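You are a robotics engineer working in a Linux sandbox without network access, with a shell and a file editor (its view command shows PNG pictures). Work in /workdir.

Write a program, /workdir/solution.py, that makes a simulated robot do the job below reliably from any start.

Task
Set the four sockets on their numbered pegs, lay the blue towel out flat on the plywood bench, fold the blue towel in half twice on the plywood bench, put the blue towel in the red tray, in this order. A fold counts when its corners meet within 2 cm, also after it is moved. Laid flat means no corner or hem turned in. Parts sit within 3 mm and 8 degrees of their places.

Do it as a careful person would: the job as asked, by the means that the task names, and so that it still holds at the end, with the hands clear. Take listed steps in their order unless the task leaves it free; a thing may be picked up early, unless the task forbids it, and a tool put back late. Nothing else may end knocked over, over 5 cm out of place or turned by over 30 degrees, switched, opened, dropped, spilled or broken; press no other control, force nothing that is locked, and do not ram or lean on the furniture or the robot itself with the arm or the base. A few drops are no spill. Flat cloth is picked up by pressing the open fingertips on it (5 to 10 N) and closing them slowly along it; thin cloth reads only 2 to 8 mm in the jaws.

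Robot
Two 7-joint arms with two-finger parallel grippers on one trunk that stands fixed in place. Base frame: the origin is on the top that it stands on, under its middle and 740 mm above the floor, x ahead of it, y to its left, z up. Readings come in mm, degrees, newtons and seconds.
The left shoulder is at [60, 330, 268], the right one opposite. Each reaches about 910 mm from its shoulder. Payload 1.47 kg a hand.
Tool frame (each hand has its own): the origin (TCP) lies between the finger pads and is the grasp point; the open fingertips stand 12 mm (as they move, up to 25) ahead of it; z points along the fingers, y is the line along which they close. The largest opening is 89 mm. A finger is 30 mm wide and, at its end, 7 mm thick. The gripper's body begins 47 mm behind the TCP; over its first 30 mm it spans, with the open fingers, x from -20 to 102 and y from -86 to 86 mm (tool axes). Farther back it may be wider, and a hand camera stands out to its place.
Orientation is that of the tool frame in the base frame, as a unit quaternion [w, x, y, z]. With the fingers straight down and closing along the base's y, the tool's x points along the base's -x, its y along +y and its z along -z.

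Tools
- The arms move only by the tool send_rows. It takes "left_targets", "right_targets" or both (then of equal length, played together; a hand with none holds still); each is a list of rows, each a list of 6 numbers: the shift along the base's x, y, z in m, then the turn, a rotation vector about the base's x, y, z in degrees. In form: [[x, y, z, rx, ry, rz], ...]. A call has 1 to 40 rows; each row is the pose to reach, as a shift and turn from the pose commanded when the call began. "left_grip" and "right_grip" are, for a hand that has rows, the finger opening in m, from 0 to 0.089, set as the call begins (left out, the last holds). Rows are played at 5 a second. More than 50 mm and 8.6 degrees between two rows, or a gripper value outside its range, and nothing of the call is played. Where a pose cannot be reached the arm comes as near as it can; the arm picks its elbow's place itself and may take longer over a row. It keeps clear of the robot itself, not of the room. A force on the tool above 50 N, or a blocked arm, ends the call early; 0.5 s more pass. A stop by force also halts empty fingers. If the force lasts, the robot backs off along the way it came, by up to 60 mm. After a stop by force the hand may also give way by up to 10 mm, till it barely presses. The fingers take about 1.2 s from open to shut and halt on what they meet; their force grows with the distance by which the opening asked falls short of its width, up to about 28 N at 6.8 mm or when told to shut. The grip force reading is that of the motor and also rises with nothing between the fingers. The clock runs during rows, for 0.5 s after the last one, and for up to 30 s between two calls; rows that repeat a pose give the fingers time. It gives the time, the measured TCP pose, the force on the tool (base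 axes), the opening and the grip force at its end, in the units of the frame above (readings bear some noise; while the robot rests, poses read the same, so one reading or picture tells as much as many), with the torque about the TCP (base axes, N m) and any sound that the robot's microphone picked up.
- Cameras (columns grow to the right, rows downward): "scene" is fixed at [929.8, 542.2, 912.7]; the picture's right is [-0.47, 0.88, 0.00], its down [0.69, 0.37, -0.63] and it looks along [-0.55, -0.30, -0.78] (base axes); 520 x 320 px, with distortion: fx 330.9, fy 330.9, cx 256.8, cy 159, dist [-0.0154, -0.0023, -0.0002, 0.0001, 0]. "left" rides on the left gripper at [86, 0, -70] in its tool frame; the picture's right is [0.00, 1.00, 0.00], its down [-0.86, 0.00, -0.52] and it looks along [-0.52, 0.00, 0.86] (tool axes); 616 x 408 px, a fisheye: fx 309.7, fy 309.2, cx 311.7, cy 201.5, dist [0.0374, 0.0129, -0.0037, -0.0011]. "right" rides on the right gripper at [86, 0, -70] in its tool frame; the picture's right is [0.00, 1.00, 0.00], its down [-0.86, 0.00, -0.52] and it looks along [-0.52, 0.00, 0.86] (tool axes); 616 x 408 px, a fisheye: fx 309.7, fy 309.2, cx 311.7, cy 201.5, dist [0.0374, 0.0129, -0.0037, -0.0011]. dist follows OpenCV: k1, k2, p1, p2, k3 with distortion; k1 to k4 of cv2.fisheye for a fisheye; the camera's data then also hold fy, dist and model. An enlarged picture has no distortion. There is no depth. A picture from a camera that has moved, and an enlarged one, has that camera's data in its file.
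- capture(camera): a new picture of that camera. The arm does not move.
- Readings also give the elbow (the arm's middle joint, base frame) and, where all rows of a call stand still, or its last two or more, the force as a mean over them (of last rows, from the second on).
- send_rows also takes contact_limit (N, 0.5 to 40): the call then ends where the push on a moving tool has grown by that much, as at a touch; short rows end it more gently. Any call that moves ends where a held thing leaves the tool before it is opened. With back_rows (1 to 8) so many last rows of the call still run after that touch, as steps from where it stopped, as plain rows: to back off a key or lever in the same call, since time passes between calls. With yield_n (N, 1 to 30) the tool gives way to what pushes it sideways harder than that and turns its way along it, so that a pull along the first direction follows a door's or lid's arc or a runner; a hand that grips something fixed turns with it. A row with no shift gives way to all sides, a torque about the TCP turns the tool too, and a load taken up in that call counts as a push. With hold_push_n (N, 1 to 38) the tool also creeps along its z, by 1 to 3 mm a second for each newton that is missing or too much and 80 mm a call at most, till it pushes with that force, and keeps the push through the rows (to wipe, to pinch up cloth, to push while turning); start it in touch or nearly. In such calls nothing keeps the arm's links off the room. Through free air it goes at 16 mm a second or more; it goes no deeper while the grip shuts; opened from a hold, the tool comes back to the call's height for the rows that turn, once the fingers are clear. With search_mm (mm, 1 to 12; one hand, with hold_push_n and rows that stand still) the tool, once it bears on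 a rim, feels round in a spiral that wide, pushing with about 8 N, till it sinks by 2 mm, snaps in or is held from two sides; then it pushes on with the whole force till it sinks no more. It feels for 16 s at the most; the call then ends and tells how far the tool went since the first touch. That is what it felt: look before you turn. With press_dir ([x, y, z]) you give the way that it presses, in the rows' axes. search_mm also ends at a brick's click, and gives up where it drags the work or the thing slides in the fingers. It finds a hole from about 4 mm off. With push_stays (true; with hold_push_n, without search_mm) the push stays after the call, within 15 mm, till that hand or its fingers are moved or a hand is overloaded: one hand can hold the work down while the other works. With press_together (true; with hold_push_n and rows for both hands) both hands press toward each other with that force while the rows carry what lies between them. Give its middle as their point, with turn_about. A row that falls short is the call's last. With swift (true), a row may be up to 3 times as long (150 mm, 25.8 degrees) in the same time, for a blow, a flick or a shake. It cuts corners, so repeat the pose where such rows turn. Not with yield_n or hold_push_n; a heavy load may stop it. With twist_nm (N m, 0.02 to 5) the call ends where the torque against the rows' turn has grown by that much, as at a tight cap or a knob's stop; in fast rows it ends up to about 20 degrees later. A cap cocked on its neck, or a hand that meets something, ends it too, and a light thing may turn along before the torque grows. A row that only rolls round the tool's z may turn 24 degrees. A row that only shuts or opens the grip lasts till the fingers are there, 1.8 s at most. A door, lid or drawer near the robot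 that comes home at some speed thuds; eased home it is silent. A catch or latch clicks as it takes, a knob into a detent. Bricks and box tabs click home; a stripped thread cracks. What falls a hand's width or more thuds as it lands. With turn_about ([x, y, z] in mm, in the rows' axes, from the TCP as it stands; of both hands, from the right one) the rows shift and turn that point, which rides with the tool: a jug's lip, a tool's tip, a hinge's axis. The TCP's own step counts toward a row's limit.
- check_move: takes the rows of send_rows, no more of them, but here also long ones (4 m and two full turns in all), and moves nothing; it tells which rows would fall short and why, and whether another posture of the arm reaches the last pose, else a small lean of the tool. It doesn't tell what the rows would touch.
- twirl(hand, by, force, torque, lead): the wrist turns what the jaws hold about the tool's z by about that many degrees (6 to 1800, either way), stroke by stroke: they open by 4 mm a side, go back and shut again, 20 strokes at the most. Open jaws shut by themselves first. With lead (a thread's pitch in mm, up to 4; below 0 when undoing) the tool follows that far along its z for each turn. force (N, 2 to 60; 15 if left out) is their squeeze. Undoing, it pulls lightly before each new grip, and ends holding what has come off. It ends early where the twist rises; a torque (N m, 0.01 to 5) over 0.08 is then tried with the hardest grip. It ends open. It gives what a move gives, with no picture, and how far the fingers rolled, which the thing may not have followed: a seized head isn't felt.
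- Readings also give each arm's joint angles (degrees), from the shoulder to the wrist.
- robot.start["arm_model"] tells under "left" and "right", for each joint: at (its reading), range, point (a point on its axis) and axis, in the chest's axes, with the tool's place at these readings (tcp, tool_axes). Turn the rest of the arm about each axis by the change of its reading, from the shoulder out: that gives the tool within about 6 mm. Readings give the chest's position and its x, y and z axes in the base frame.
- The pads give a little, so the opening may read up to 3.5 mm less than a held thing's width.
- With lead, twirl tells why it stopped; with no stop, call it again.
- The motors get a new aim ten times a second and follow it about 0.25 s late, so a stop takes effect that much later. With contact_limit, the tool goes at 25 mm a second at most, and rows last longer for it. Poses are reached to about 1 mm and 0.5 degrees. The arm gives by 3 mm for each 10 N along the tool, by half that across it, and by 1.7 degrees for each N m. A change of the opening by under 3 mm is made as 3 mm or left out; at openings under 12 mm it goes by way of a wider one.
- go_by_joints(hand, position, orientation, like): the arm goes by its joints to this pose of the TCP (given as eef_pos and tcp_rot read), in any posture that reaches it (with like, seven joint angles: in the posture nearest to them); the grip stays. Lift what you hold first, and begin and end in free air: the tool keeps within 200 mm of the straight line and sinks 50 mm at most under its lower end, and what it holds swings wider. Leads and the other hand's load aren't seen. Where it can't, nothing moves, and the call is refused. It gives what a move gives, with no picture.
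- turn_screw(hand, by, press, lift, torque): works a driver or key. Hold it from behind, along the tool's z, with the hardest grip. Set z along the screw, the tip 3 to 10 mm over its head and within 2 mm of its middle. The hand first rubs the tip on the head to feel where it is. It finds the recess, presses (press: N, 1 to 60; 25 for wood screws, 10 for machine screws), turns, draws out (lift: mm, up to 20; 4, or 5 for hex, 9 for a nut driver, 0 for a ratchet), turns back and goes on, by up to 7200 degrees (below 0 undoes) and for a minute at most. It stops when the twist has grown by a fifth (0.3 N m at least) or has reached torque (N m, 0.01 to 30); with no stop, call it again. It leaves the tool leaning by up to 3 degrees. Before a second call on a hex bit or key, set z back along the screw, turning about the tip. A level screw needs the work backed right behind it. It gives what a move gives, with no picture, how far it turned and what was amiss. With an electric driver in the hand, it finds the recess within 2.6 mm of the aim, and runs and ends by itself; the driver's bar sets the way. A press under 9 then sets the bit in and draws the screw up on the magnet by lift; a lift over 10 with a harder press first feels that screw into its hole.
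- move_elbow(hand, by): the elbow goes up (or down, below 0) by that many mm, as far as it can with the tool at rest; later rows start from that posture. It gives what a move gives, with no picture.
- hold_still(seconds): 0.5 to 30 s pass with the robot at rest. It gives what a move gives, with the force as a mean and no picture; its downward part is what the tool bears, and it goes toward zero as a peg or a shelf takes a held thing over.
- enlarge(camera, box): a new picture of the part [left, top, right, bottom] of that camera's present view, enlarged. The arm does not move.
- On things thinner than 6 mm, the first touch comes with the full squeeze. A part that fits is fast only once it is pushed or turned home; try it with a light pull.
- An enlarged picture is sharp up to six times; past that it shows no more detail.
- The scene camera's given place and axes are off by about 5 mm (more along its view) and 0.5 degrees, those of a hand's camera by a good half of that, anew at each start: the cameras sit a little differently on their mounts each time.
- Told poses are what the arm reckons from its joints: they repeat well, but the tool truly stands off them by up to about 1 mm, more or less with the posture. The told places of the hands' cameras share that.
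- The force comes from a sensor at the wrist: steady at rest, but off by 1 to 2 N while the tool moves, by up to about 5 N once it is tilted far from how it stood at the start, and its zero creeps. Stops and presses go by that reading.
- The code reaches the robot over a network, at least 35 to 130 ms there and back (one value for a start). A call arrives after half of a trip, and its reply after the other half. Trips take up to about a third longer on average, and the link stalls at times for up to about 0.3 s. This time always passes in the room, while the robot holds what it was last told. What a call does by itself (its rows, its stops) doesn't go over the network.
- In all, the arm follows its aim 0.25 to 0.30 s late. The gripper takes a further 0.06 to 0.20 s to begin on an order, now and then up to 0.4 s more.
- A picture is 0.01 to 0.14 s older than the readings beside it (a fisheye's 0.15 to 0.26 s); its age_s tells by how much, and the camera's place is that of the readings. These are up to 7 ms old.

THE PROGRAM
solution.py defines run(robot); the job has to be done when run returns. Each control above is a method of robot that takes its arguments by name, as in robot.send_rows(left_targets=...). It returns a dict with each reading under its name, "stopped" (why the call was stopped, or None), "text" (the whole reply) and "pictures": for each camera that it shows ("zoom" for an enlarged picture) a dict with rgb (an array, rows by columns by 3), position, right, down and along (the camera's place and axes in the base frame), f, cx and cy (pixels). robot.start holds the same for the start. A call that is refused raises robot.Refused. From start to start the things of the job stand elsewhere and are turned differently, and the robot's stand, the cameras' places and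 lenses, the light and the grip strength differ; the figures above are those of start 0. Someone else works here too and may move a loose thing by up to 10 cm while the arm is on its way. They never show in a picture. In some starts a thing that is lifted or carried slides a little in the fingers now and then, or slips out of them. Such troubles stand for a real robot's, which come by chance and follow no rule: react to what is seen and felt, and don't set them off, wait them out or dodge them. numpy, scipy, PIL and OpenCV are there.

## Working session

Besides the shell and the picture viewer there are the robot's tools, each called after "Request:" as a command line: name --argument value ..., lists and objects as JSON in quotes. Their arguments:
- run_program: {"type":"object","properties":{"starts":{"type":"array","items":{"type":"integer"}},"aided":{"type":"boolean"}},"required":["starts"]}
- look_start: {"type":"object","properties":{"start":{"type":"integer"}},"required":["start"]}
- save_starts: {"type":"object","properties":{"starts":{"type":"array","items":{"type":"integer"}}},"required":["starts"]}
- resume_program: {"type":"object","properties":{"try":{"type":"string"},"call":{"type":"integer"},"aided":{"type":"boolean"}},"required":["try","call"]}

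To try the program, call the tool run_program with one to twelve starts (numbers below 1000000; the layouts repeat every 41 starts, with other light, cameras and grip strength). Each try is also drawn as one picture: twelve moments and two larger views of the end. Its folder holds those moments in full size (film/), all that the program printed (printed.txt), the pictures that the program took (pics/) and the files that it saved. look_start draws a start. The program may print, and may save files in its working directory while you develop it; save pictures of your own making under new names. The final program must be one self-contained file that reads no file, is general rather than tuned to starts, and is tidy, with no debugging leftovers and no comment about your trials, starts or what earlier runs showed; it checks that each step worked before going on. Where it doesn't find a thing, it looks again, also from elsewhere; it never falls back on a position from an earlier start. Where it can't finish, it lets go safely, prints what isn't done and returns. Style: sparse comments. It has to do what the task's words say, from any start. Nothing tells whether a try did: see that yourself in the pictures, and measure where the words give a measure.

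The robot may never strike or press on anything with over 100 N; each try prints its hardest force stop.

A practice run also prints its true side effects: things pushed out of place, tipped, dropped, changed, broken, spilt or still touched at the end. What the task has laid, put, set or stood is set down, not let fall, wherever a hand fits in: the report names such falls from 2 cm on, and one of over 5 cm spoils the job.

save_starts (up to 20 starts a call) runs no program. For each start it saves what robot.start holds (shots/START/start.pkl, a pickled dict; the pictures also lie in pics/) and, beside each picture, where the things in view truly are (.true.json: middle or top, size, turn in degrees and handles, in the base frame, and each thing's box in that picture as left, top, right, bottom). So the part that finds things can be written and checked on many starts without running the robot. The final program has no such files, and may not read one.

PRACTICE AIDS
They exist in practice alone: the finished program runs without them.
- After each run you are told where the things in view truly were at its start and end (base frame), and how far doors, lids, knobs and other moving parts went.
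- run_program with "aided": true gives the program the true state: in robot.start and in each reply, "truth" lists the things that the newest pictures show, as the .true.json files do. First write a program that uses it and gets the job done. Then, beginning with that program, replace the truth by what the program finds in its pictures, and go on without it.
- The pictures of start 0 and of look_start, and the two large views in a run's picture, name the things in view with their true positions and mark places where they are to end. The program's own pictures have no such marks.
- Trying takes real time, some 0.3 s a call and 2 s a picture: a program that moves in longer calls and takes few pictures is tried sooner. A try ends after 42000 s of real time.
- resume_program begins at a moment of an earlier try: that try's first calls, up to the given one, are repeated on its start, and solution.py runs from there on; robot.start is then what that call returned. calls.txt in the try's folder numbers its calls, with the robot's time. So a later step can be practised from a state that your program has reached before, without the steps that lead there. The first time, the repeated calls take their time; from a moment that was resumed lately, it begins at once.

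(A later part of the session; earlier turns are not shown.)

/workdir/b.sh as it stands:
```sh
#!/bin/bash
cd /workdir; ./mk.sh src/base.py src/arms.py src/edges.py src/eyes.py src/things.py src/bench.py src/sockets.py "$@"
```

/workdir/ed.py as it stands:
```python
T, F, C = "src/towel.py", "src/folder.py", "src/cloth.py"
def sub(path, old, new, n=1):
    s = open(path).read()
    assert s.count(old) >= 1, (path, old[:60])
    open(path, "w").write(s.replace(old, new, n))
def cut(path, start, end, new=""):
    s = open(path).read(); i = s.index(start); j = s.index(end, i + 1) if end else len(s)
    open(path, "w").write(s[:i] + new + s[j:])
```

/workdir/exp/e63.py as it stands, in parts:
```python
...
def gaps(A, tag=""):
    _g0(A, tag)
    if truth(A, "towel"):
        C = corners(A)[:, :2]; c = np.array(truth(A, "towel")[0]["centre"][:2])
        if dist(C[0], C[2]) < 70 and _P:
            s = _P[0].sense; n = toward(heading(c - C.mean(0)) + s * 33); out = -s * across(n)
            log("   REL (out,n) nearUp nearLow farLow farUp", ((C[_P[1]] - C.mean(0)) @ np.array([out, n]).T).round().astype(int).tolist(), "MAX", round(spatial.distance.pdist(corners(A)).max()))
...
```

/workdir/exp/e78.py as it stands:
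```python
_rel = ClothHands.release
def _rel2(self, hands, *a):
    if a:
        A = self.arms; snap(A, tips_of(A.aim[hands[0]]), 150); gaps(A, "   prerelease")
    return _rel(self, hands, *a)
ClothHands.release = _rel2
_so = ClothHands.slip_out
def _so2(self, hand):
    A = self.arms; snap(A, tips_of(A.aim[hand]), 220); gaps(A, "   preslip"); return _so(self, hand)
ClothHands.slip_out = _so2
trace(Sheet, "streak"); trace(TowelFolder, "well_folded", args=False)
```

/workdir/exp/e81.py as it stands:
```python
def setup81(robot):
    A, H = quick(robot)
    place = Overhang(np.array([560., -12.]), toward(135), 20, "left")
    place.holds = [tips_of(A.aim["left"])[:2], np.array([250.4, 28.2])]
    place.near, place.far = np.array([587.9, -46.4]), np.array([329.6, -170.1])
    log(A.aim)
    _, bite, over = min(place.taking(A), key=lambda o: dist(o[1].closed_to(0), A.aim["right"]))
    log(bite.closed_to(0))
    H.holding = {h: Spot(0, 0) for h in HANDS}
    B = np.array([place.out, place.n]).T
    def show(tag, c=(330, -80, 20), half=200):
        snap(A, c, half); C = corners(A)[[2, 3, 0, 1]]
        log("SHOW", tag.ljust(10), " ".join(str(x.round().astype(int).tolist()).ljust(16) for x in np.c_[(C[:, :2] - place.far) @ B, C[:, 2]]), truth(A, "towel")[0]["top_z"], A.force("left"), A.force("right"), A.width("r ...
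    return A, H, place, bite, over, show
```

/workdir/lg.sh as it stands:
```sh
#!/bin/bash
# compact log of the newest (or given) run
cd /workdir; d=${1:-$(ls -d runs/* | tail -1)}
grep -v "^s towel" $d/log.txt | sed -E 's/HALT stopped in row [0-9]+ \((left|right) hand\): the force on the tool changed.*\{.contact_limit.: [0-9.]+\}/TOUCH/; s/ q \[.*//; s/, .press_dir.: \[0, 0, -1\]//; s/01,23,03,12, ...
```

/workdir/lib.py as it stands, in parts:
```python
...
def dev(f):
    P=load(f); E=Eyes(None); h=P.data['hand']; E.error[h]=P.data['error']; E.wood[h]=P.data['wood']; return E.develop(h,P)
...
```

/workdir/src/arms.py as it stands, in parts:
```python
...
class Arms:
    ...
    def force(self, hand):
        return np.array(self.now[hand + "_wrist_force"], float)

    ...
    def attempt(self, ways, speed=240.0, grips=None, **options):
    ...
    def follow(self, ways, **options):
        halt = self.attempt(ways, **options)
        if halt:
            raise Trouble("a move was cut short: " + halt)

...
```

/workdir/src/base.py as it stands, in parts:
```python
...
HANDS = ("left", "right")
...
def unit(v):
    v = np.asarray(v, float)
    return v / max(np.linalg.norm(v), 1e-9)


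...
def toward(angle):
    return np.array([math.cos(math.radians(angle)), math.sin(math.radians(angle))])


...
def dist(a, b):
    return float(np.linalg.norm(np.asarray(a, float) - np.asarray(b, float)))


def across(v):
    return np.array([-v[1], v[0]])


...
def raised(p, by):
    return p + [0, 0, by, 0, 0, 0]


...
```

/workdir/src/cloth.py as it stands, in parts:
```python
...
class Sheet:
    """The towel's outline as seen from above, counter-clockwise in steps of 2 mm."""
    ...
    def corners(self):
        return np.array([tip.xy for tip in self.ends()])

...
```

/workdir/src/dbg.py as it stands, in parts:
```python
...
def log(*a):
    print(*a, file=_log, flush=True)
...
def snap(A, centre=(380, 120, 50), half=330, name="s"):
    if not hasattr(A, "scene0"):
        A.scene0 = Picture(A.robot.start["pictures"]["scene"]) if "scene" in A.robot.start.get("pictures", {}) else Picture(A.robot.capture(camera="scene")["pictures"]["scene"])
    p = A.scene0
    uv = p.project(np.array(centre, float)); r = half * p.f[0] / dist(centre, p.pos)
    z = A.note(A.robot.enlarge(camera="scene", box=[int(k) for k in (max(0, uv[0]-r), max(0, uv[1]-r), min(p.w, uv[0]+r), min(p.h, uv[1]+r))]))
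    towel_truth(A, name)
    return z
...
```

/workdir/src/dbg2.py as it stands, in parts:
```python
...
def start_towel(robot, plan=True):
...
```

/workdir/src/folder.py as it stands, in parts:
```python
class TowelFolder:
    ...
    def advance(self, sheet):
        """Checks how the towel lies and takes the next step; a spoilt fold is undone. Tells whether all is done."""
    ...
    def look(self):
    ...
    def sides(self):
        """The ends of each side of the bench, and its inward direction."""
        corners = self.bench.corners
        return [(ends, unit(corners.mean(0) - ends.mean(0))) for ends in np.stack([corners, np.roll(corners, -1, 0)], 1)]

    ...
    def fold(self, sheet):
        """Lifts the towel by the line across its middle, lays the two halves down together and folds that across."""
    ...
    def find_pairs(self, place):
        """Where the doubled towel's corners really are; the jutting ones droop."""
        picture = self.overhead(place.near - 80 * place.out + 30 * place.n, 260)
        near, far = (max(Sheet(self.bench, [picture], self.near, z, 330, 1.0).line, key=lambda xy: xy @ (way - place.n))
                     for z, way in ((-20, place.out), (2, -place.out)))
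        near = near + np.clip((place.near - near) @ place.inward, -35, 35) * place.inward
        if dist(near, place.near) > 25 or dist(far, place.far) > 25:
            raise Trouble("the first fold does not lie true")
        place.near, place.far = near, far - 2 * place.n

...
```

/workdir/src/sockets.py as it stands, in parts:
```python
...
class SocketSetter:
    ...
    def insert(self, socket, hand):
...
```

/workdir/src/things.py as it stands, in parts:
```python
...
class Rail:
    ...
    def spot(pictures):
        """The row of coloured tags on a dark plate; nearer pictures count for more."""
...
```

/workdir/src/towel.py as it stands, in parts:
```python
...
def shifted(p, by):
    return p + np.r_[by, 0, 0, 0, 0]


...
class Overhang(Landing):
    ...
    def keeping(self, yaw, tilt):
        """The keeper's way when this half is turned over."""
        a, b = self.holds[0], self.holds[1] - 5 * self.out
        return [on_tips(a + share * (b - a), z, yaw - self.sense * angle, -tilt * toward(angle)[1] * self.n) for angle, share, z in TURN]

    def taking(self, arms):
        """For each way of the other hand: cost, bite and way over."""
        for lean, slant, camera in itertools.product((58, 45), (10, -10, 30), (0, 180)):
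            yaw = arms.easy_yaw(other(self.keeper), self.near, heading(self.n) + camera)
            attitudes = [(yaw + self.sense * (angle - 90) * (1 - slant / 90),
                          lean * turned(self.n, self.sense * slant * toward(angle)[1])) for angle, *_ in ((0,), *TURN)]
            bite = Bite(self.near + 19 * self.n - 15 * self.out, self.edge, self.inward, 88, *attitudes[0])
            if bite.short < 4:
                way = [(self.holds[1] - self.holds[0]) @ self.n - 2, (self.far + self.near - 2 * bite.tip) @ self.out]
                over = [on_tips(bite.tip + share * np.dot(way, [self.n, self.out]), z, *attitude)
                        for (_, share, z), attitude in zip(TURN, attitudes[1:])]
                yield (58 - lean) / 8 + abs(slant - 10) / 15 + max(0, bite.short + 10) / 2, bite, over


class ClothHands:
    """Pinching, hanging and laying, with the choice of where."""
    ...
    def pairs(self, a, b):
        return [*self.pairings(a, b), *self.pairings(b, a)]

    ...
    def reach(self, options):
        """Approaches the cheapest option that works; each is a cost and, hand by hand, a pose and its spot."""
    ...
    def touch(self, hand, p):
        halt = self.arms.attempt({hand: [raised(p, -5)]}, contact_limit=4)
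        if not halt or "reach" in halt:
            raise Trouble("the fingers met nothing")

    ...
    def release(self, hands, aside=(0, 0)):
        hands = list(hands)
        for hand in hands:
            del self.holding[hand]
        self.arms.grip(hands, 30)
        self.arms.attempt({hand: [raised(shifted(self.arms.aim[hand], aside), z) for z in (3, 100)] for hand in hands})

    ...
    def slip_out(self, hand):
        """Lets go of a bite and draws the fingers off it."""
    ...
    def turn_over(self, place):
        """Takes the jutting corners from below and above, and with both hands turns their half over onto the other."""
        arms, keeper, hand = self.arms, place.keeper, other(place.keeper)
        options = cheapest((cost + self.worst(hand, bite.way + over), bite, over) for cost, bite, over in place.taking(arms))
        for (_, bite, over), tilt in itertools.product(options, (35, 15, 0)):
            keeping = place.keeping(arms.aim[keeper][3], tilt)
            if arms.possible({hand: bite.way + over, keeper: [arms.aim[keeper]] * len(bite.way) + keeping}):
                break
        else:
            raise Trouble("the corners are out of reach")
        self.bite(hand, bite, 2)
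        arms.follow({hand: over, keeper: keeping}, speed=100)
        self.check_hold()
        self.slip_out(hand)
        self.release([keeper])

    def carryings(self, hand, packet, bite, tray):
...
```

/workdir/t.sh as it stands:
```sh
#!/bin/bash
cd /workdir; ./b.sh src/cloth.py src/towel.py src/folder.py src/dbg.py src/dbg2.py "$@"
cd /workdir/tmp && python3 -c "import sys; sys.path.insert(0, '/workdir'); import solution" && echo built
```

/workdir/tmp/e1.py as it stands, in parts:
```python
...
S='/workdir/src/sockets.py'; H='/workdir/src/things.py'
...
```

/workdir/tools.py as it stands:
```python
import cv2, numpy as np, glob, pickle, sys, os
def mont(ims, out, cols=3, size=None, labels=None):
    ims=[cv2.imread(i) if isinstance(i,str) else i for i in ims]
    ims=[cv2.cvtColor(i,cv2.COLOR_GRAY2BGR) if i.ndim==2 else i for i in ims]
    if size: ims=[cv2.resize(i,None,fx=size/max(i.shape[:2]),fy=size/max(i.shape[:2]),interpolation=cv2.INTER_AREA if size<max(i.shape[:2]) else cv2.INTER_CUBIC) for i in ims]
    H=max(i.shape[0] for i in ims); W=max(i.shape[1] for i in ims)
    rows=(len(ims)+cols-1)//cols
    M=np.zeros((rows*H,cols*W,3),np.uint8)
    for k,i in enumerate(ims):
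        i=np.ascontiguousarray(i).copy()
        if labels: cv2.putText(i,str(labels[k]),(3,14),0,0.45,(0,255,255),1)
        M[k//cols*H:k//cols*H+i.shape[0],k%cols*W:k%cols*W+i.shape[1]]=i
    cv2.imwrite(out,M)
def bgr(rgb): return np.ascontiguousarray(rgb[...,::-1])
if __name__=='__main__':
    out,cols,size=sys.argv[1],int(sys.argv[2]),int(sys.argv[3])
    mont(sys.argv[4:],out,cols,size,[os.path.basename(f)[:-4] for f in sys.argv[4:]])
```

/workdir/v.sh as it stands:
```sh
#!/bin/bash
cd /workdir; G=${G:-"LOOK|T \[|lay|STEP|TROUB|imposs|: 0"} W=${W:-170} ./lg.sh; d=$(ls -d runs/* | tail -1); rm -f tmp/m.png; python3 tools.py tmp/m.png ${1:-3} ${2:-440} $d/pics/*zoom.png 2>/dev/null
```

```bash
cd /workdir; G=SHOW W=200 ./v.sh 4 400
```

```text
SHOW start [-0.7 1. 0.1] [486.8 140.7 5.9] [564.7 -37.4 2.1] 194.4 2.3
SHOW 1 [-1.7 3.5 -0. ] [474.8 134.9 35. ] [554.7 -41.1 35. ] 193.4 2.3
SHOW 2 [-1.5 3.9 -0.1] [450.7 123.5 60. ] [531.7 -52.3 60. ] 193.6 2.3
SHOW 3 [-1.3 2.9 -0.4] [409.7 104. 75. ] [492.5 -71.4 75. ] 193.9 2.3
SHOW -5 [-0.6 1.6 0. ] [411.8 99.5 75. ] [492.5 -71.4 75. ] 188.9 2.3
SHOW -10 [-0.2 0.4 -0.3] [413.9 94.9 75. ] [492.5 -71.4 75. ] 183.9 2.3
SHOW -15 [ 0. 0. -0.1] [416. 90.4 75. ] [492.5 -71.4 75. ] 178.9 2.3
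SHOW 6 [-0.8 0.9 -1.2] [252.2 12.5 12. ] [ 335.6 -147.5 12. ] 180.4 2.3
SHOW 6 [-2, 1, 26] [-7, 5, 26] [-13, 3, 1] [-14, 0, 2] 26.0 [ 1.5 -0.9 2.6] [-0.1 0.8 0.1] 2.9
```

View /workdir/tmp/m.png

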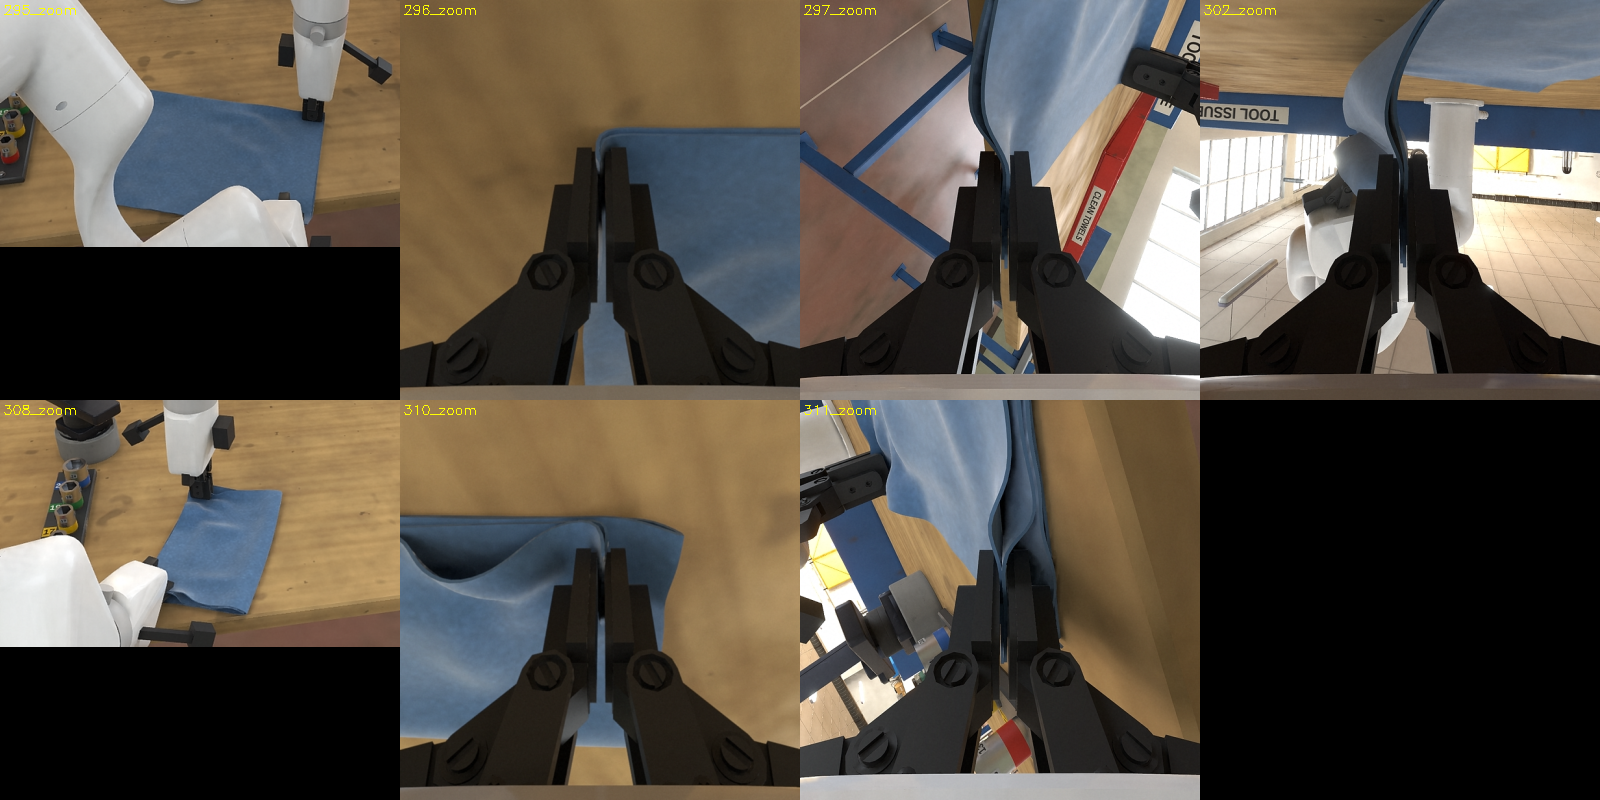

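```bash
cd /workdir && cat > exp/e82.py <<'E'
def run(robot):
    A, H, place, bite, over, show = setup81(robot)
    keeping = place.keeping(A.aim["left"][3], 35)
    over[-1] = raised(over[-1], 7)
    A.follow({"right": over, "left": keeping}, speed=100); show("6")
    H.release(["left"]); show("released")
    H.slip_out("right"); show("slipped")
E
./t.sh exp/e81.py exp/e82.py
```

```text
built
```

Request:
resume_program --try "126_start110" --call 254 --aided true

```text
start 110: the program ran to its end; ended at 420 s after 11 calls; force stops 0; side effects: none; picture: runs/130_start110/film.png
truly, at the start (base frame, mm): thirteen millimetre socket middle [419.0, -2.0, 19.0], turned 17.0 degrees; seventeen millimetre socket middle [155.0, 5.0, 19.0], turned -113.0 degrees; nineteen millimetre socket middle [113.0, 204.0, 19.0], turned -88.0 degrees; twenty-four millimetre socket middle [266.0, 57.0, 19.0], turned -168.0 degrees; blue towel middle [428.0, 131.0, 17.0], its own corners [[385.0, 89.0, 1.0], [537.0, 144.0, 1.0], [504.0, 186.0, 19.0], [282.0, 102.0, 1.0]], 25% lying open; plywood bench top [318.0, 247.0, 0.0], turned 45.0 degrees; red tray top [634.0, 516.0, 4.0], turned 24.0 degrees
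truly, at the end (base frame, mm): thirteen millimetre socket middle [188.0, -191.0, 31.0], turned 46.0 degrees; seventeen millimetre socket middle [152.0, -154.0, 31.0], turned -135.0 degrees; nineteen millimetre socket middle [114.0, -117.0, 31.0], turned 45.0 degrees; twenty-four millimetre socket middle [77.0, -80.0, 31.0], turned -135.0 degrees; blue towel middle [339.0, -45.0, 4.0], its own corners [[326.0, -169.0, 1.0], [326.0, -172.0, 2.0], [323.0, -177.0, 8.0], [320.0, -175.0, 12.0]], 26% lying open; plywood bench top [318.0, 247.0, 0.0], turned 45.0 degrees; red tray top [634.0, 516.0, 4.0], turned 24.0 degrees
```

```bash
cd /workdir; G=SHOW W=200 ./v.sh 4 400
```

```text
SHOW 6 [-4, 4, 32] [-9, 8, 32] [-3, 3, 1] [-1, -1, 2] 32.0 [ 3.2 -5.4 0.7] [-2.6 5.2 -0.6] 2.9
SHOW released [-2, 1, 33] [-7, 5, 33] [-3, 3, 1] [-1, -1, 2] 33.0 [ 0.2 0. -0.1] [ 0.1 -0.2 -0.3] 2.9
SHOW slipped [-9, -3, 8] [-11, 0, 12] [-3, 3, 1] [-4, 0, 2] 17.0 [ 0.1 -0.3 0. ] [-0.1 -0.1 -0.2] 11.7
```

View /workdir/tmp/m.png

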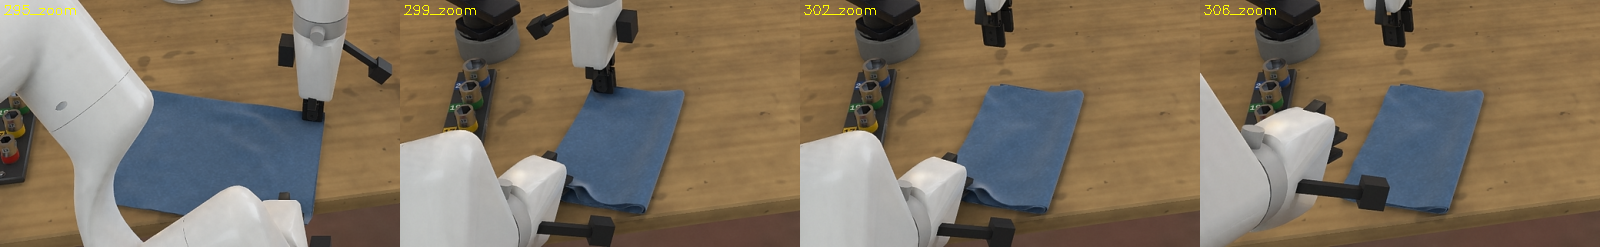

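```bash
cd /workdir && cat lib.py; cat > tmp/aim.py <<'E'
import sys,re,glob,numpy as np
np.set_printoptions(suppress=True,precision=1,linewidth=200)
def C(l): return np.array(eval(re.search(r'T (\[\[.*\]\])',l)[1]),float)
def U(v): return v/np.linalg.norm(v)
for d in sorted(sum((glob.glob(f'runs/{a}*') for a in sys.argv[1:]),[])):
    L=open(d+'/log.txt').read().split('\n'); B=None
    for i,l in enumerate(L):
        if 'pairs planned' in l: near,far=(np.array(x.split(),float) for x in re.findall(r'\[(.*?)\]',l)); out=U(near-far)
        if 'pairs found' in l: fn,ff=((np.array(x.split(),float)-far)@out for x in re.findall(r'\[(.*?)\]',l)); B=1
        if B and l.split()[:2]==['bite','T']:
            q=np.sort((C(l)[:,:2]-far)@out); idx=np.argsort((C(l)[:,:2]-far)@out)
        if B and l.split()[:2]==['preslip','T']:
            e=((C(l)[:,:2]-far)@out)[idx[2:]].mean()
            print(d[5:].ljust(14),'true',q,'found',np.array([ff,fn]),'err plan %.1f found %.1f far %.1f'%(q.sum()/2-292,q.sum()/2-ff-fn,q.sum()/2-2*ff-292),'transfer %.1f'%(e-(ff+fn-q[2:].mean()))); B=None
E
python3 tmp/aim.py 123 124 125 126
```

```text
import sys,pickle,json,glob,os,time
for _f in os.environ.get('MODS','base arms edges eyes things bench sockets cloth towel folder').split():
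    if os.path.exists(f'/workdir/src/{_f}.py'): exec(compile(open(f'/workdir/src/{_f}.py').read(),f'/workdir/src/{_f}.py','exec'))
from tools import *
np.set_printoptions(suppress=True,precision=2,linewidth=220)
def load(f):
    d=pickle.load(open(f,'rb')); return Picture(d)
def survey(folder,n=6):
    Ps=[load(f) for f in sorted(glob.glob(folder+'/*.pkl'))[:n]]
    E=Eyes(None)
    for h in HANDS: E.learn(h,[P for P in Ps if P.data['hand']==h])
    T={}
    for P in Ps:
        for t in P.data['truth'] or []: T[t['name']+('t' if 'top' in t else '')]=t
    return E,[E.develop(P.data['hand'],P) for P in Ps],T
def dev(f):
    P=load(f); E=Eyes(None); h=P.data['hand']; E.error[h]=P.data['error']; E.wood[h]=P.data['wood']; return E.develop(h,P)
NAMES=[n+' millimetre socket' for n in ('thirteen','seventeen','nineteen','twenty-four')]
def true_pegs(T):
    b=T['plywood bencht']; e=toward(b['yaw']); return np.array([np.array(b['top'][:2])-402*e+(-140+(k-1.5)*52)*across(e) for k in range(4)])
123_start45    true [ -7.4   6.9 283.3 299.8] found [ -4.2 288.6] err plan -0.7 found 6.9 far 7.7 transfer 5.8
123_start46    true [-11.4   2.5 271.6 294. ] found [ -8.  295.2] err plan -13.7 found -9.0 far 2.2 transfer 5.7
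123_start51    true [ -2.3  -1.4 290.1 292. ] found [  1.3 293.4] err plan -2.8 found -5.5 far -5.3 transfer 3.9
123_start52    true [ -7.1   0.5 284.9 292.1] found [  0.6 291.4] err plan -6.8 found -6.9 far -8.1 transfer 6.4
123_start55    true [ -8.    3.2 278.9 297.9] found [ -5.9 301. ] err plan -6.0 found -9.0 far 5.9 transfer 5.6
123_start64    true [ -3.7   4.  279.2 293.4] found [ -1.2 291.8] err plan -5.6 found -4.2 far -3.2 transfer 5.5
123_start71    true [ -9.7   1.3 275.  288.9] found [  7.6 296.9] err plan -14.2 found -26.7 far -29.3 transfer 4.7
123_start80    true [ -5.3   0.9 289.  290.9] found [  6.  295.9] err plan -4.3 found -14.2 far -16.2 transfer 5.7
123_start9     true [ -0.6   0.1 285.8 287.4] found [  3.5 300.5] err plan -5.7 found -17.7 far -12.7 transfer 3.8
124_start46    true [ -7.5   0.6 280.9 292. ] found [ -7.1 291.5] err plan -9.0 found -1.3 far 5.3 transfer 9.0
125_start46    true [ -5.7   0.6 282.6 292.4] found [ -5.6 291.6] err plan -7.1 found -1.0 far 4.2 transfer -4.0
126_start101   true [ -4.9   2.3 287.2 292.2] found [ -4.3 292.9] err plan -3.6 found -0.2 far 5.0 transfer -1.6
126_start106   true [ -7.2   1.2 285.6 293.1] found [ -4.5 296.3] err plan -5.7 found -5.5 far 3.4 transfer -1.4
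126_start107   true [ -3.1   0.1 285.8 292.5] found [  0.5 292.8] err plan -4.4 found -5.7 far -5.4 transfer -2.5
126_start110   true [ -1.4   1.4 291.1 292. ] found [  1.4 287.8] err plan -0.4 found 2.4 far -3.3 transfer -2.9
126_start115   true [ -3.9   2.9 288.5 297.8] found [ -2.4 288.9] err plan 0.6 found 6.1 far 5.4 transfer -0.4
126_start97    true [ -9.2   1.5 281.5 292.5] found [-10.1 294.9] err plan -8.9 found -1.6 far 11.4 transfer -1.4
126_start98    true [ -6.8   3.9 274.2 294.5] found [ -9.6 283.1] err plan -9.1 found 9.3 far 10.0 transfer -2.9
```

```bash
cd /workdir && cat looks.py | head -40; ls runs/126_start97/*.pkl | tail -14; grep -E "LOOK|take  ->" runs/126_start97/log.txt | cut -c1-250
```

```text
import sys,re,os
from lib import *
# looks.py run... : top-down rectified views at every LOOK
ims=[];lab=[]
for d in sys.argv[2:]:
    d,_,sel=d.partition(':'); d=d if d.startswith('runs') else 'runs/'+d.replace('_','_start')
    for n in (sel.split(',') if sel else re.findall(r'#(\d+)\] LOOK',open(d+'/log.txt').read())):
        P=dev(glob.glob(f'{d}/{int(n):03d}_*.pkl')[0]); t=[t for t in P.data['truth'] or [] if 'towel' in t['name']]
        m=np.argwhere(clothy(P)[:240]&(P.light[:240,:,2]>70))[:,::-1]
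        c=np.array(t[0]['centre'])[:2] if t else P.on_plane(np.median(m,0),0)[:2]
        H=float(os.environ.get('H',310)); G=Grid(c,H,H/248); im=bgr(P.sample(G.points(2),P.rgb))
        if os.environ.get('K'):
            m=P.sample(G.points(2),clothy(P).astype(np.uint8))>0; g=im.astype(np.float32).sum(2); g/=np.median(g[m]); im//=2; im[m]=np.clip((g[m]-0.7)/0.5*255,0,255)[:,None]
        for k,q in enumerate(t[0]['own_corners'] if t else []):
            u=G.cells(q).round().astype(int); cv2.circle(im,tuple(u.tolist()),3,(0,255,255),1)
        im=np.ascontiguousarray(im[::-1])
        for k,q in enumerate(t[0]['own_corners'] if t else []):
            u=G.cells(q).round().astype(int); cv2.putText(im,str(k),(int(u[0])+6,int(im.shape[0]-u[1])),0,0.6,(0,255,255),1)
        ims.append(im); lab.append(d.split('_start')[1]+' #'+n)
cols=int(sys.argv[1]); mont(ims,'tmp/m.png',cols,min(400,1600//cols),lab)
runs/126_start97/033_left.pkl
runs/126_start97/034_left.pkl
runs/126_start97/035_right.pkl
runs/126_start97/036_right.pkl
runs/126_start97/037_left.pkl
runs/126_start97/038_left.pkl
runs/126_start97/039_left.pkl
runs/126_start97/040_right.pkl
runs/126_start97/041_right.pkl
runs/126_start97/042_right.pkl
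runs/126_start97/043_left.pkl
runs/126_start97/044_left.pkl
runs/126_start97/045_left.pkl
runs/126_start97/046_left.pkl
[140.8 #27] LOOK Sheet(area 26.5 box 264x200 hid 0 ([453. 108.] a120 f20) ([581. 171.] a89 f3) ([551. 243.] a141 f20) ([491. 289.] a125 f15) ([277. 210.] a87 f4)) misfit [187, 112, 86] faults [16.8 16.8 23.2 23.2]
[150.5 #28 cpu1.1] take  -> {left: ([434.  203.1  24.  -63.    0.   -0. ], Spot)}
[245.9 #36 cpu0.3] take  -> {right: ([489.5  82.1  24.   80.3   0.    0. ], Spot)}
[276.9 #37] LOOK Sheet(area 98.0 box 458x294 hid 0 ([ 355. -215.] a96 f5) ([629. 131.] a89 f6) ([404. 303.] a94 f3) ([124. -44.] a90 f3)) misfit [8, 87, 135] faults [0.3 0.4 0.7 0.6]
[298.8 #38] LOOK Sheet(area 100.3 box 457x295 hid 0 ([ 358. -226.] a93 f4) ([630. 128.] a90 f5) ([402. 303.] a90 f3) ([128. -53.] a90 f4)) misfit [4, 86, 134] faults [0.4 0.4 0.4 0.5]
[325.6 #40 cpu0.4] take  -> {left: ([275.5 118.1  26.5 142.7  -9.5   7.3], Spot), right: ([479.8 -36.8  24.  142.7  -0.    0. ], Spot)}
[391.1 #42] LOOK Sheet(area 25.7 box 236x150 hid 0 ([ 410. -150.] a85 f4) ([312.  60.] a87 f5) ([188.  -5.] a93 f7) ([ 275. -207.] a90 f3)) misfit [142, 60, 7] faults [17.1 17.1 16.2 16.2]
[468.8 #46] LOOK Sheet(area 26.1 box 233x152 hid 0 ([653. 353.] a92 f4) ([749. 459.] a90 f3) ([579. 611.] a88 f3) ([483. 500.] a88 f5)) misfit [137, 55, 4] faults [16.7 16.7 16.5 16.5]
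```

```bash
cd /workdir && cat tmp/off.py | head -30; cat > tmp/shear.py <<'E'
import sys,re
sys.path.insert(0,'/workdir')
from lib import *
class FB:
    wall=0; top=1
    def lookup(self,m,p): return np.full(np.shape(p)[:-1],bool(m))
rows=[]
for d in sorted(sum((glob.glob(f'runs/{a}*') for a in sys.argv[1:]),[])):
    for n,f in re.findall(r'#(\d+)\] LOOK.*faults \[(.*?)\]',open(d+'/log.txt').read()):
        if max(map(float,f.split()))>1.15: continue
        P=dev(glob.glob(f'{d}/{int(n):03d}_*.pkl')[0]); t=[t for t in P.data['truth'] if 'towel' in t['name']][0]
        C=np.array(t['own_corners']); S=Sheet(FB(),[P],C.mean(0)[:2]); V=S.corners()
        o=spatial.distance.cdist(V,C[:,:2]).argmin(1); C=C[o]
        s=lambda c: dist(c[0][:2],c[2][:2])-dist(c[1][:2],c[3][:2])
        # line fit corners
        L=[]
        for k in range(4):
            c=V[k]; sides=[]
            for j in (k-1,(k+1)%4):
                e=unit(V[j]-c); q=(S.line-c)@np.array([e,across(e)]).T; m=(q[:,0]>8)&(q[:,0]<70)&(abs(q[:,1])<np.minimum(q[:,0]*0.7,20))
                sides.append((across(e),across(e)@c+np.polyfit(q[m,0],q[m,1],1)[1]))
            L.append(np.linalg.solve([a for a,b in sides],[b for a,b in sides]))
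        print(d[5:].ljust(13),n,'true %5.1f vis %5.1f line %5.1f'%(s(C),s(V),s(L)),C[:,2],(V-C[:,:2]).round().astype(int).tolist()); rows.append((s(V)-s(C),s(L)-s(C)))
print(np.sqrt((np.array(rows)**2).mean(0)))
E
python3 tmp/shear.py 123 124 125 126
```

```text
import sys,glob,pickle,time,json,os; sys.path.insert(0,'/workdir'); os.chdir('/workdir/tmp')
from solution import *
def things(k):
    out={}
    for f in sorted(glob.glob(f'/workdir/shots/{k}/pics/*.true.json')):
        for t in json.load(open(f))['things']:
            if 'top' in t or t['name'] not in out: out[t['name']]=t
    return out
def layout(k):
    T=things(k); b=T['plywood bench']; c=np.array(b['top'][:2]); e=toward(b['yaw'])
    A=Arms.__new__(Arms); A.shoulder={'left':np.array([60,330,268.]),'right':np.array([60,-330,268.])}; A.now={'t':0}
    W=Worker.__new__(Worker); W.arms=A; W.eyes=None; W.bench=B=Bench()
    L,S=np.array(b['size'])/2+5
    B.corners=np.array([c+i*L*e+j*S*across(e) for i,j in ((-1,-1),(1,-1),(1,1),(-1,1))])
    xy=B.grid.points()[...,:2]-c; B.top=(abs(xy@e)<L)&(abs(xy@across(e))<S); B.wall=xy@across(e)>S-15
    B.cloth=np.zeros_like(B.top)
    B.rail=Rail(c-402*e-140*across(e),b['yaw']+90); B.sockets={k: Socket(k, at(B.rail.peg(k), 12)) for k in range(4)}
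    F=TowelFolder(W); F.tray=Tray.__new__(Tray); t=T['red tray']; F.tray.middle=np.array(t['top'][:2]); F.tray.yaw=t['yaw']+90; F.hands.map_room(F.tray)
    F.stand={45:'A',90:'B',-90:'D'}[round(b['yaw'])]; F.find_edge=lambda e,i:e
    return F
if __name__=='__main__':
  ims=[]
  for k in range(41):
    F=layout(k); t=time.time(); F.plan_folds(); P=F.fold_places; B=F.bench; H=F.hands
    print(k,F.stand,B.corners.mean(0).round(),F.tray.middle.round(),round(F.tray.yaw),len(P),round(time.time()-t,1),[(round(c,1),p.keeper[0],p.skew,p.near.round().tolist()) for c,p in P[:1]],sorted({(p.keeper[0],p.skew) for c,p in P}))
    im=np.zeros(B.grid.shape+(3,),np.uint8); im[B.top]=(120,160,200); im[H.clear<0]=(0,0,160); im[B.wall]=(160,80,0)
    for c,p in P[:1]:
        q=np.array([p.near,p.far,p.far+225*p.n,p.near+225*p.n]); cv2.polylines(im,[(B.grid.cells(q)).astype(np.int32)],True,(255,255,255),1)
    im=np.ascontiguousarray(im[::-1][60:300,60:235]); cv2.putText(im,str(k),(0,15),0,0.5,(255,255,255)); ims.append(im)
  while len(ims)%9: ims.append(0*ims[0])
123_start45   54 true -19.1 vis -16.6 line -21.6 [1. 1. 3. 1.] [[4, -5], [8, 0], [1, 4], [-3, -4]]
123_start45   56 true -21.3 vis -16.3 line -19.1 [1. 2. 3. 1.] [[4, -5], [8, 0], [0, 2], [-3, -4]]
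123_start45   59 true -21.3 vis -19.3 line -20.0 [1. 2. 3. 1.] [[4, -5], [8, -2], [2, 3], [-3, -2]]
123_start46   40 true -23.9 vis -21.2 line -24.9 [4. 1. 0. 1.] [[4, -7], [8, -1], [2, 2], [-3, -3]]
123_start51   78 true  14.4 vis  15.4 line  18.1 [1. 1. 1. 1.] [[6, -1], [4, 6], [-5, 1], [-1, -7]]
123_start52   40 true -19.7 vis -18.2 line -23.2 [1. 1. 2. 1.] [[0, -6], [4, -1], [-3, 3], [-7, 0]]
123_start55   53 true -18.4 vis -17.7 line -20.2 [ 1.  1. -4.  1.] [[5, -2], [9, 3], [2, 8], [-1, 1]]
123_start64   48 true   9.3 vis   6.0 line  12.7 [2. 1. 1. 6.] [[7, 3], [3, 6], [-3, 4], [0, -1]]
123_start71   76 true  28.3 vis  28.1 line  33.8 [1. 5. 6. 1.] [[4, -6], [5, 1], [0, 1], [-3, -4]]
123_start80   57 true -29.5 vis -25.1 line -28.4 [1. 1. 3. 1.] [[1, -9], [6, -4], [0, -1], [-7, -3]]
123_start9    82 true   0.8 vis  -0.8 line   0.4 [1. 9. 1. 1.] [[5, -5], [9, 1], [3, 5], [1, -2]]
124_start46   9 true -23.9 vis -20.6 line -24.8 [4. 1. 0. 1.] [[2, -6], [9, -1], [4, 2], [-2, -1]]
124_start46   10 true  -2.9 vis   0.2 line  -1.0 [ 4.  1. -4.  1.] [[3, -7], [8, 1], [1, 2], [-3, -2]]
125_start46   3 true -23.9 vis -19.8 line -21.9 [4. 1. 0. 1.] [[3, -5], [8, -1], [4, 2], [-3, -2]]
125_start46   4 true  -1.6 vis  -0.4 line   0.8 [ 4.  1. -4.  1.] [[3, -7], [6, -2], [1, 2], [-3, -4]]
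126_start101  40 true  28.1 vis  26.9 line  31.5 [1. 3. 1. 3.] [[5, 1], [-2, 8], [-6, 2], [-1, -3]]
126_start101  41 true   8.7 vis   6.9 line   9.4 [1. 3. 1. 3.] [[4, 2], [0, 6], [-7, 3], [-1, -3]]
126_start106  40 true -20.3 vis -21.0 line -24.1 [1. 1. 0. 1.] [[1, -9], [3, -3], [-2, 2], [-8, -3]]
126_start106  41 true  -2.7 vis  -1.4 line  -0.6 [ 1.  1. -1.  1.] [[-1, -9], [5, 1], [1, 5], [-8, -4]]
126_start107  63 true   3.2 vis   1.1 line  -1.4 [1. 1. 1. 1.] [[-1, -7], [7, 1], [2, 6], [-4, -1]]
126_start107  65 true -13.1 vis -10.4 line -15.5 [1. 1. 1. 1.] [[0, -2], [7, 3], [-1, 8], [-5, 2]]
126_start107  66 true   2.5 vis   4.5 line   2.0 [1. 1. 1. 1.] [[1, -7], [8, -2], [2, 4], [-4, -1]]
126_start110  37 true  14.1 vis  11.3 line  14.9 [1. 1. 1. 4.] [[4, -2], [1, 3], [-6, -1], [0, -5]]
126_start110  38 true  -8.3 vis -10.8 line -11.2 [1. 1. 1. 4.] [[6, -1], [2, 3], [-5, 1], [-1, -5]]
126_start114  47 true  -8.3 vis  -6.0 line  -6.4 [1. 1. 1. 1.] [[4, -4], [10, 2], [3, 5], [-1, 1]]
126_start115  55 true -17.8 vis -15.6 line -22.7 [1. 2. 1. 1.] [[1, -7], [5, -3], [0, 1], [-5, -6]]
126_start115  56 true  -1.0 vis  -1.5 line  -3.8 [1. 3. 1. 1.] [[1, -7], [4, -2], [-1, 2], [-5, -2]]
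126_start97   37 true -18.2 vis -13.6 line -17.6 [6. 1. 1. 1.] [[3, -2], [8, 3], [0, 5], [-3, -1]]
126_start97   38 true  -6.2 vis  -4.9 line  -3.7 [ 5.  1. -1.  1.] [[5, -4], [7, 2], [0, 5], [-3, 0]]
126_start98   48 true  -9.3 vis  -6.6 line -11.8 [1. 4. 1. 1.] [[3, -5], [7, 0], [0, 4], [-5, -1]]
126_start98   75 true -44.5 vis -36.2 line -36.6 [18.  2.  1.  3.] [[-4, 4], [6, -1], [-2, 4], [-2, -1]]
126_start98   76 true -22.5 vis -12.1 line  -6.6 [18.  3. -2.  3.] [[-5, 6], [5, 1], [-1, 3], [-3, 0]]
[3.41 4.09]
```

```bash
cd /workdir && cat > tmp/dd.py <<'E'
import sys,re,glob,numpy as np
np.set_printoptions(suppress=True,precision=0,linewidth=220)
def C(l): return np.array(eval(re.search(r'T (\[\[.*\]\])',l)[1]),float)
def U(v): return v/np.linalg.norm(v)
for d in sorted(sum((glob.glob(f'runs/{a}*') for a in sys.argv[1:]),[])):
    L=open(d+'/log.txt').read().split('\n'); B=None
    for i,l in enumerate(L):
        if 'STEP fold' in l: flat=C(next(x for x in L[i::-1] if ' T [[' in x))[:,:2]
        if 'take  -> {left' in l and 'right' in l:
            P=np.array([np.array(x.split(),float) for x in re.findall(r'\(\[(.*?)\]',l)]); T=P[:,:2]+24*np.sin(np.radians(P[:,4:]))-np.array([8*U(p[4:]) if abs(p[4:]).max()>1 else [0,0] for p in P])
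        if 'lay  -> Over' in l:
            m=re.search(r'Over\((\w+) skew (-?\d+).*near \[(.*?)\] far \[(.*?)\]',l); near,far=(np.array(m[k].split(),float) for k in (3,4))
            out=U(near-far); s=np.sign(int(m[2])); n=s*np.array([-out[1],out[0]]); B=np.array([out,n]).T
            hang=C(next(x for x in L[i::-1] if 'HANG T' in x))
        if B is not None and l.split()[:2]==['prerelease','T']:
            c=C(l); f=sorted(np.argsort(c[:,:2]@out)[:2],key=lambda i:c[i,2]); nU,nL,fL,fU=3-f[1],3-f[0],f[0],f[1]; pre=c[:,:2]@B
        if B is not None and l.split()[:2]==['bite','T']:
            b=C(l)[:,:2]@B; B=None
            o=U(T[0]-T[1])*(1 if m[1]=='left' else -1); u=np.array([-o[1],o[0]]); q=np.c_[(flat-T[0])@o,-abs((flat-T[0])@u)]; h=np.c_[hang[:,:2]@o,hang[:,2]]
            D=lambda q:'d %3.0f %3.0f n %3.0f %3.0f'%(q[nL,0]-q[nU,0],q[fL,0]-q[fU,0],q[nL,1]-q[nU,1],q[fL,1]-q[fU,1])
            print(d[5:].ljust(13),m[1][0],m[2],'ang %4.0f'%np.degrees(np.arctan2(o[1],o[0])),'| flat',D(q),'| hang',D(h),'| laid',D(pre),'| bite',D(b))
E
python3 tmp/dd.py 123 124 125 126
```

```text
123_start45   l 20 ang  140 | flat d  -9  -6 n   4 -12 | hang d -12  -7 n   1  -5 | laid d -14 -14 n -10   0 | bite d -16 -14 n  -5   0
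123_start46   l 20 ang  144 | flat d -16 -11 n   7  -4 | hang d -17  -7 n   5   0 | laid d -20 -14 n  -8   1 | bite d -22 -14 n  -1   1
123_start51   l 20 ang   40 | flat d  -1   2 n   9  -9 | hang d  -6   2 n   4   1 | laid d  -1  -1 n   2   0 | bite d  -2  -1 n   3   0
123_start52   l 20 ang  142 | flat d  13   6 n   2  13 | hang d -13 -14 n  -4  33 | laid d  -6  -8 n  -1  34 | bite d  -7  -8 n   1  33
123_start55   l 20 ang  143 | flat d  -7  -8 n  20   7 | hang d -15  -5 n   4   2 | laid d -19 -12 n  -5   2 | bite d -19 -11 n -10   2
123_start64   l 20 ang   35 | flat d  -4  -8 n   5   2 | hang d  -6 -11 n   1   1 | laid d  -8  -7 n  13   2 | bite d -14  -8 n  12   2
123_start71   r -25 ang   -2 | flat d   8   5 n  -3  22 | hang d  -9  -5 n   1  35 | laid d -11 -12 n  -1  32 | bite d -14 -11 n   1  32
123_start80   l 20 ang  141 | flat d  19  11 n   0  16 | hang d  -5 -11 n   2  32 | laid d  -2  -7 n  -0  33 | bite d  -2  -6 n   3  32
123_start9    l 20 ang  130 | flat d -12  -5 n -10  -0 | hang d  -8   3 n  -2   4 | laid d  -6   1 n   6   6 | bite d  -2   1 n   8   6
124_start46   l 20 ang  143 | flat d  -0   0 n  -1  -4 | hang d  -3  -2 n   4   0 | laid d -11  -8 n  -6   2 | bite d -11  -8 n  -3   2
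125_start46   l 20 ang  143 | flat d  -0  -1 n  -0   2 | hang d   1   1 n  -5   0 | laid d   8   7 n   6   0 | bite d  10   6 n   4  -1
126_start101  l 20 ang   38 | flat d  -8  -9 n   3   4 | hang d  -5  -9 n   1  -1 | laid d  -6  -7 n   8   1 | bite d  -5  -7 n   1   1
126_start106  l 20 ang  142 | flat d  -1   2 n   3   6 | hang d   2   5 n  -2   1 | laid d   8   9 n   5   2 | bite d   7   8 n   6   2
126_start107  l 20 ang  130 | flat d   2  -2 n   1  -2 | hang d   1  -4 n  -2  -2 | laid d   7   3 n   5  -0 | bite d   7   3 n   2  -0
126_start110  l 20 ang   39 | flat d  13  10 n   1  -4 | hang d   1  -1 n   1   2 | laid d  -3  -3 n  10   4 | bite d  -1  -3 n   3   4
126_start115  l 20 ang  140 | flat d   6   3 n   5   1 | hang d   4   2 n  -1   0 | laid d   7   7 n   8   0 | bite d   9   7 n   3   0
126_start97   l 20 ang  143 | flat d   2   4 n  -8  -4 | hang d   6   3 n   0   1 | laid d  11  12 n   7   1 | bite d  11  11 n   7   2
126_start98   l 20 ang  143 | flat d  25  12 n  -6  -3 | hang d   7   7 n -11   0 | laid d  18  11 n  13  -1 | bite d  20  11 n  -6  -1
```

```bash
cd /workdir && python3 - <<'E'
from ed import *
sub(T,"""        self.slip_out(hand)
        self.release([keeper])
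""","""        self.release([keeper])  # First, since the side between the hands is taut and springs toward the one that holds.
        self.slip_out(hand)
""")
sub(T,"""@ self.n - 2, (self.far + self.near - 2 * bite.tip) @ self.out]""","""@ self.n, (self.far + self.near - 2 * bite.tip) @ self.out + 9]""")
sub(T,"""[self.n, self.out]), z, *attitude)""","""[self.n, self.out]), max(z, 19), *attitude)""")
sub(T,"self.holds[1] - 5 * self.out","self.holds[1]")
sub(F,"place.near, place.far = near, far - 2 * place.n","place.near, place.far = (place.near + near) / 2, (place.far + far) / 2")
E
cat > exp/e83.py <<'E'
def _smooth(self, spots):
    arms, grips = self.arms, self.reach(self.pairs(*spots))
    arms.follow({hand: [raised(p, 16)] for hand, (p, _) in grips.items()})
    for hand, (p, _) in grips.items():
        self.touch(hand, p)
    arms.attempt({hand: [raised(arms.aim[hand], -1.5)] for hand in HANDS})
    for s in (16, 8):
        arms.attempt({hand: [shifted(arms.aim[hand], -s * toward(spot.inward))] for hand, (_, spot) in grips.items()}, speed=25)
        log("SHOW", s, arms.force("left"), arms.force("right")); snap(arms); gaps(arms, "SHOW")
    arms.attempt({hand: [raised(arms.aim[hand], 80)] for hand in HANDS})
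ClothHands.smooth = _smooth
def run(robot):
    F = start_towel(robot); A = F.arms; F.led = toward(-40)
    F.advance(F.look())
    F.fold(F.look())
E
./t.sh exp/e30.py exp/e63.py exp/e78.py exp/e83.py
```

```text
built
```

Request:
resume_program --try "123_start46" --call 216 --aided true

```text
start 46: the program ran to its end; ended at 472 s after 86 calls; force stops 0; side effects: none; picture: runs/131_start46/film.png
truly, at the start (base frame, mm): thirteen millimetre socket middle [234.0, 83.0, 19.0], turned -156.0 degrees; seventeen millimetre socket middle [320.0, -147.0, 19.0], turned -44.0 degrees; nineteen millimetre socket middle [256.0, -164.0, 19.0], turned 147.0 degrees; twenty-four millimetre socket middle [294.0, -60.0, 19.0], turned 43.0 degrees; blue towel middle [423.0, 107.0, 16.0], its own corners [[388.0, 64.0, 1.0], [523.0, 133.0, 1.0], [485.0, 177.0, 15.0], [301.0, 42.0, 1.0]], 26% lying open; plywood bench top [318.0, 247.0, 0.0], turned 45.0 degrees; red tray top [637.0, 469.0, 4.0], turned 52.0 degrees; red tray middle [637.0, 469.0, 15.0], turned 52.0 degrees
truly, at the end (base frame, mm): thirteen millimetre socket middle [188.0, -190.0, 31.0], turned -134.0 degrees; seventeen millimetre socket middle [152.0, -154.0, 31.0], turned -45.0 degrees; nineteen millimetre socket middle [115.0, -117.0, 31.0], turned -134.0 degrees; twenty-four millimetre socket middle [78.0, -80.0, 31.0], turned 43.0 degrees; blue towel middle [295.0, -73.0, 5.0], its own corners [[295.0, -194.0, 7.0], [297.0, -197.0, 4.0], [294.0, -205.0, 3.0], [291.0, -206.0, 1.0]], 26% lying open; plywood bench top [318.0, 247.0, 0.0], turned 45.0 degrees; red tray top [637.0, 469.0, 4.0], turned 52.0 degrees
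```

```bash
cd /workdir; G="SHOW|LOOK|^ T |REL" W=200 ./v.sh 4 400; python3 tmp/dd.py 131; python3 tmp/rel.py 131
```

```text
[352.5 #3] LOOK Sheet(area 96.5 box 457x293 hid 0 ([ 361. -215.] a92 f4) ([632. 134.] a90 f4) ([401. 295.] a97 f4) ([130. -43.] a90 f3)) misfit [17, 85, 133] faults [0.6 0.6 0.4 0.6]
 T [[122, -45, 1], [397, 300, 4], [634, 137, 1], [358, -218, 0]] 0.97 7.0 [441, 450, 293, 288, 543, 519]
SHOW 16 [-0.2 -1.2 3.1] [-0.3 1.3 3.6]
SHOW T [[129, -48, 1], [396, 315, 4], [627, 134, 1], [361, -231, -2]] 0.98 6.0 [451, 452, 296, 293, 530, 547]
SHOW 8 [ 0.6 -1.1 2.6] [-0.5 1.8 3.7]
SHOW T [[139, -45, 1], [395, 319, 15], [617, 130, 1], [363, -238, -4]] 0.93 15.0 [445, 447, 296, 292, 509, 558]
[380.9 #4] LOOK Sheet(area 92.7 box 463x288 hid 0 ([ 364. -226.] a94 f9) ([612. 127.] a92 f5) ([395. 303.] a88 f5) ([146. -49.] a90 f4)) misfit [19, 85, 132] faults [0.7 0.8 0.9 0.9]
 T [[138, -49, 1], [391, 310, 4], [616, 131, 1], [361, -231, -8]] 0.93 7.0 [439, 443, 288, 288, 511, 542]
 REL once near [[-4.0, 11.0], [-4.0, 16.0]] far [[-4.0, -2.0], [-1.0, -2.0]]
 REL (out,n) nearUp nearLow farLow farUp [[9, 3], [3, 9], [-8, -5], [-5, -6]] MAX 32
 REL (out,n) nearUp nearLow farLow farUp [[4, 1], [4, 5], [-6, -3], [-3, -4]] MAX 14
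131_start46   l 20 ang  141 | flat d -32 -33 n  -3   2 | hang d -10 -10 n  -4   0 | laid d   0  -3 n   5   0 | bite d   2  -4 n   4   1
131_start46 flat [439, 443, 288, 288, 511, 542]
   left 20 hang z [34. 30. 30. 30.]
      prerelease  [288, 9, -24]    [288, 14, -28]   [-3, -2, 1]      [0, -2, 3]      
      find_pairs  [287, 10, -26]   [288, 16, -29]   [-3, -2, 1]      [0, -2, 3]      
      bite        [289, 3, 15]     [291, 6, 11]     [-1, -4, 1]      [3, -5, 3]      
      preslip     [12, 3, 27]      [4, 9, 26]       [-4, -7, 1]      [-1, -7, 3]     
      turn_over   [5, -1, 4]       [4, 2, 7]        [-4, -7, 1]      [-1, -7, 3]     
```

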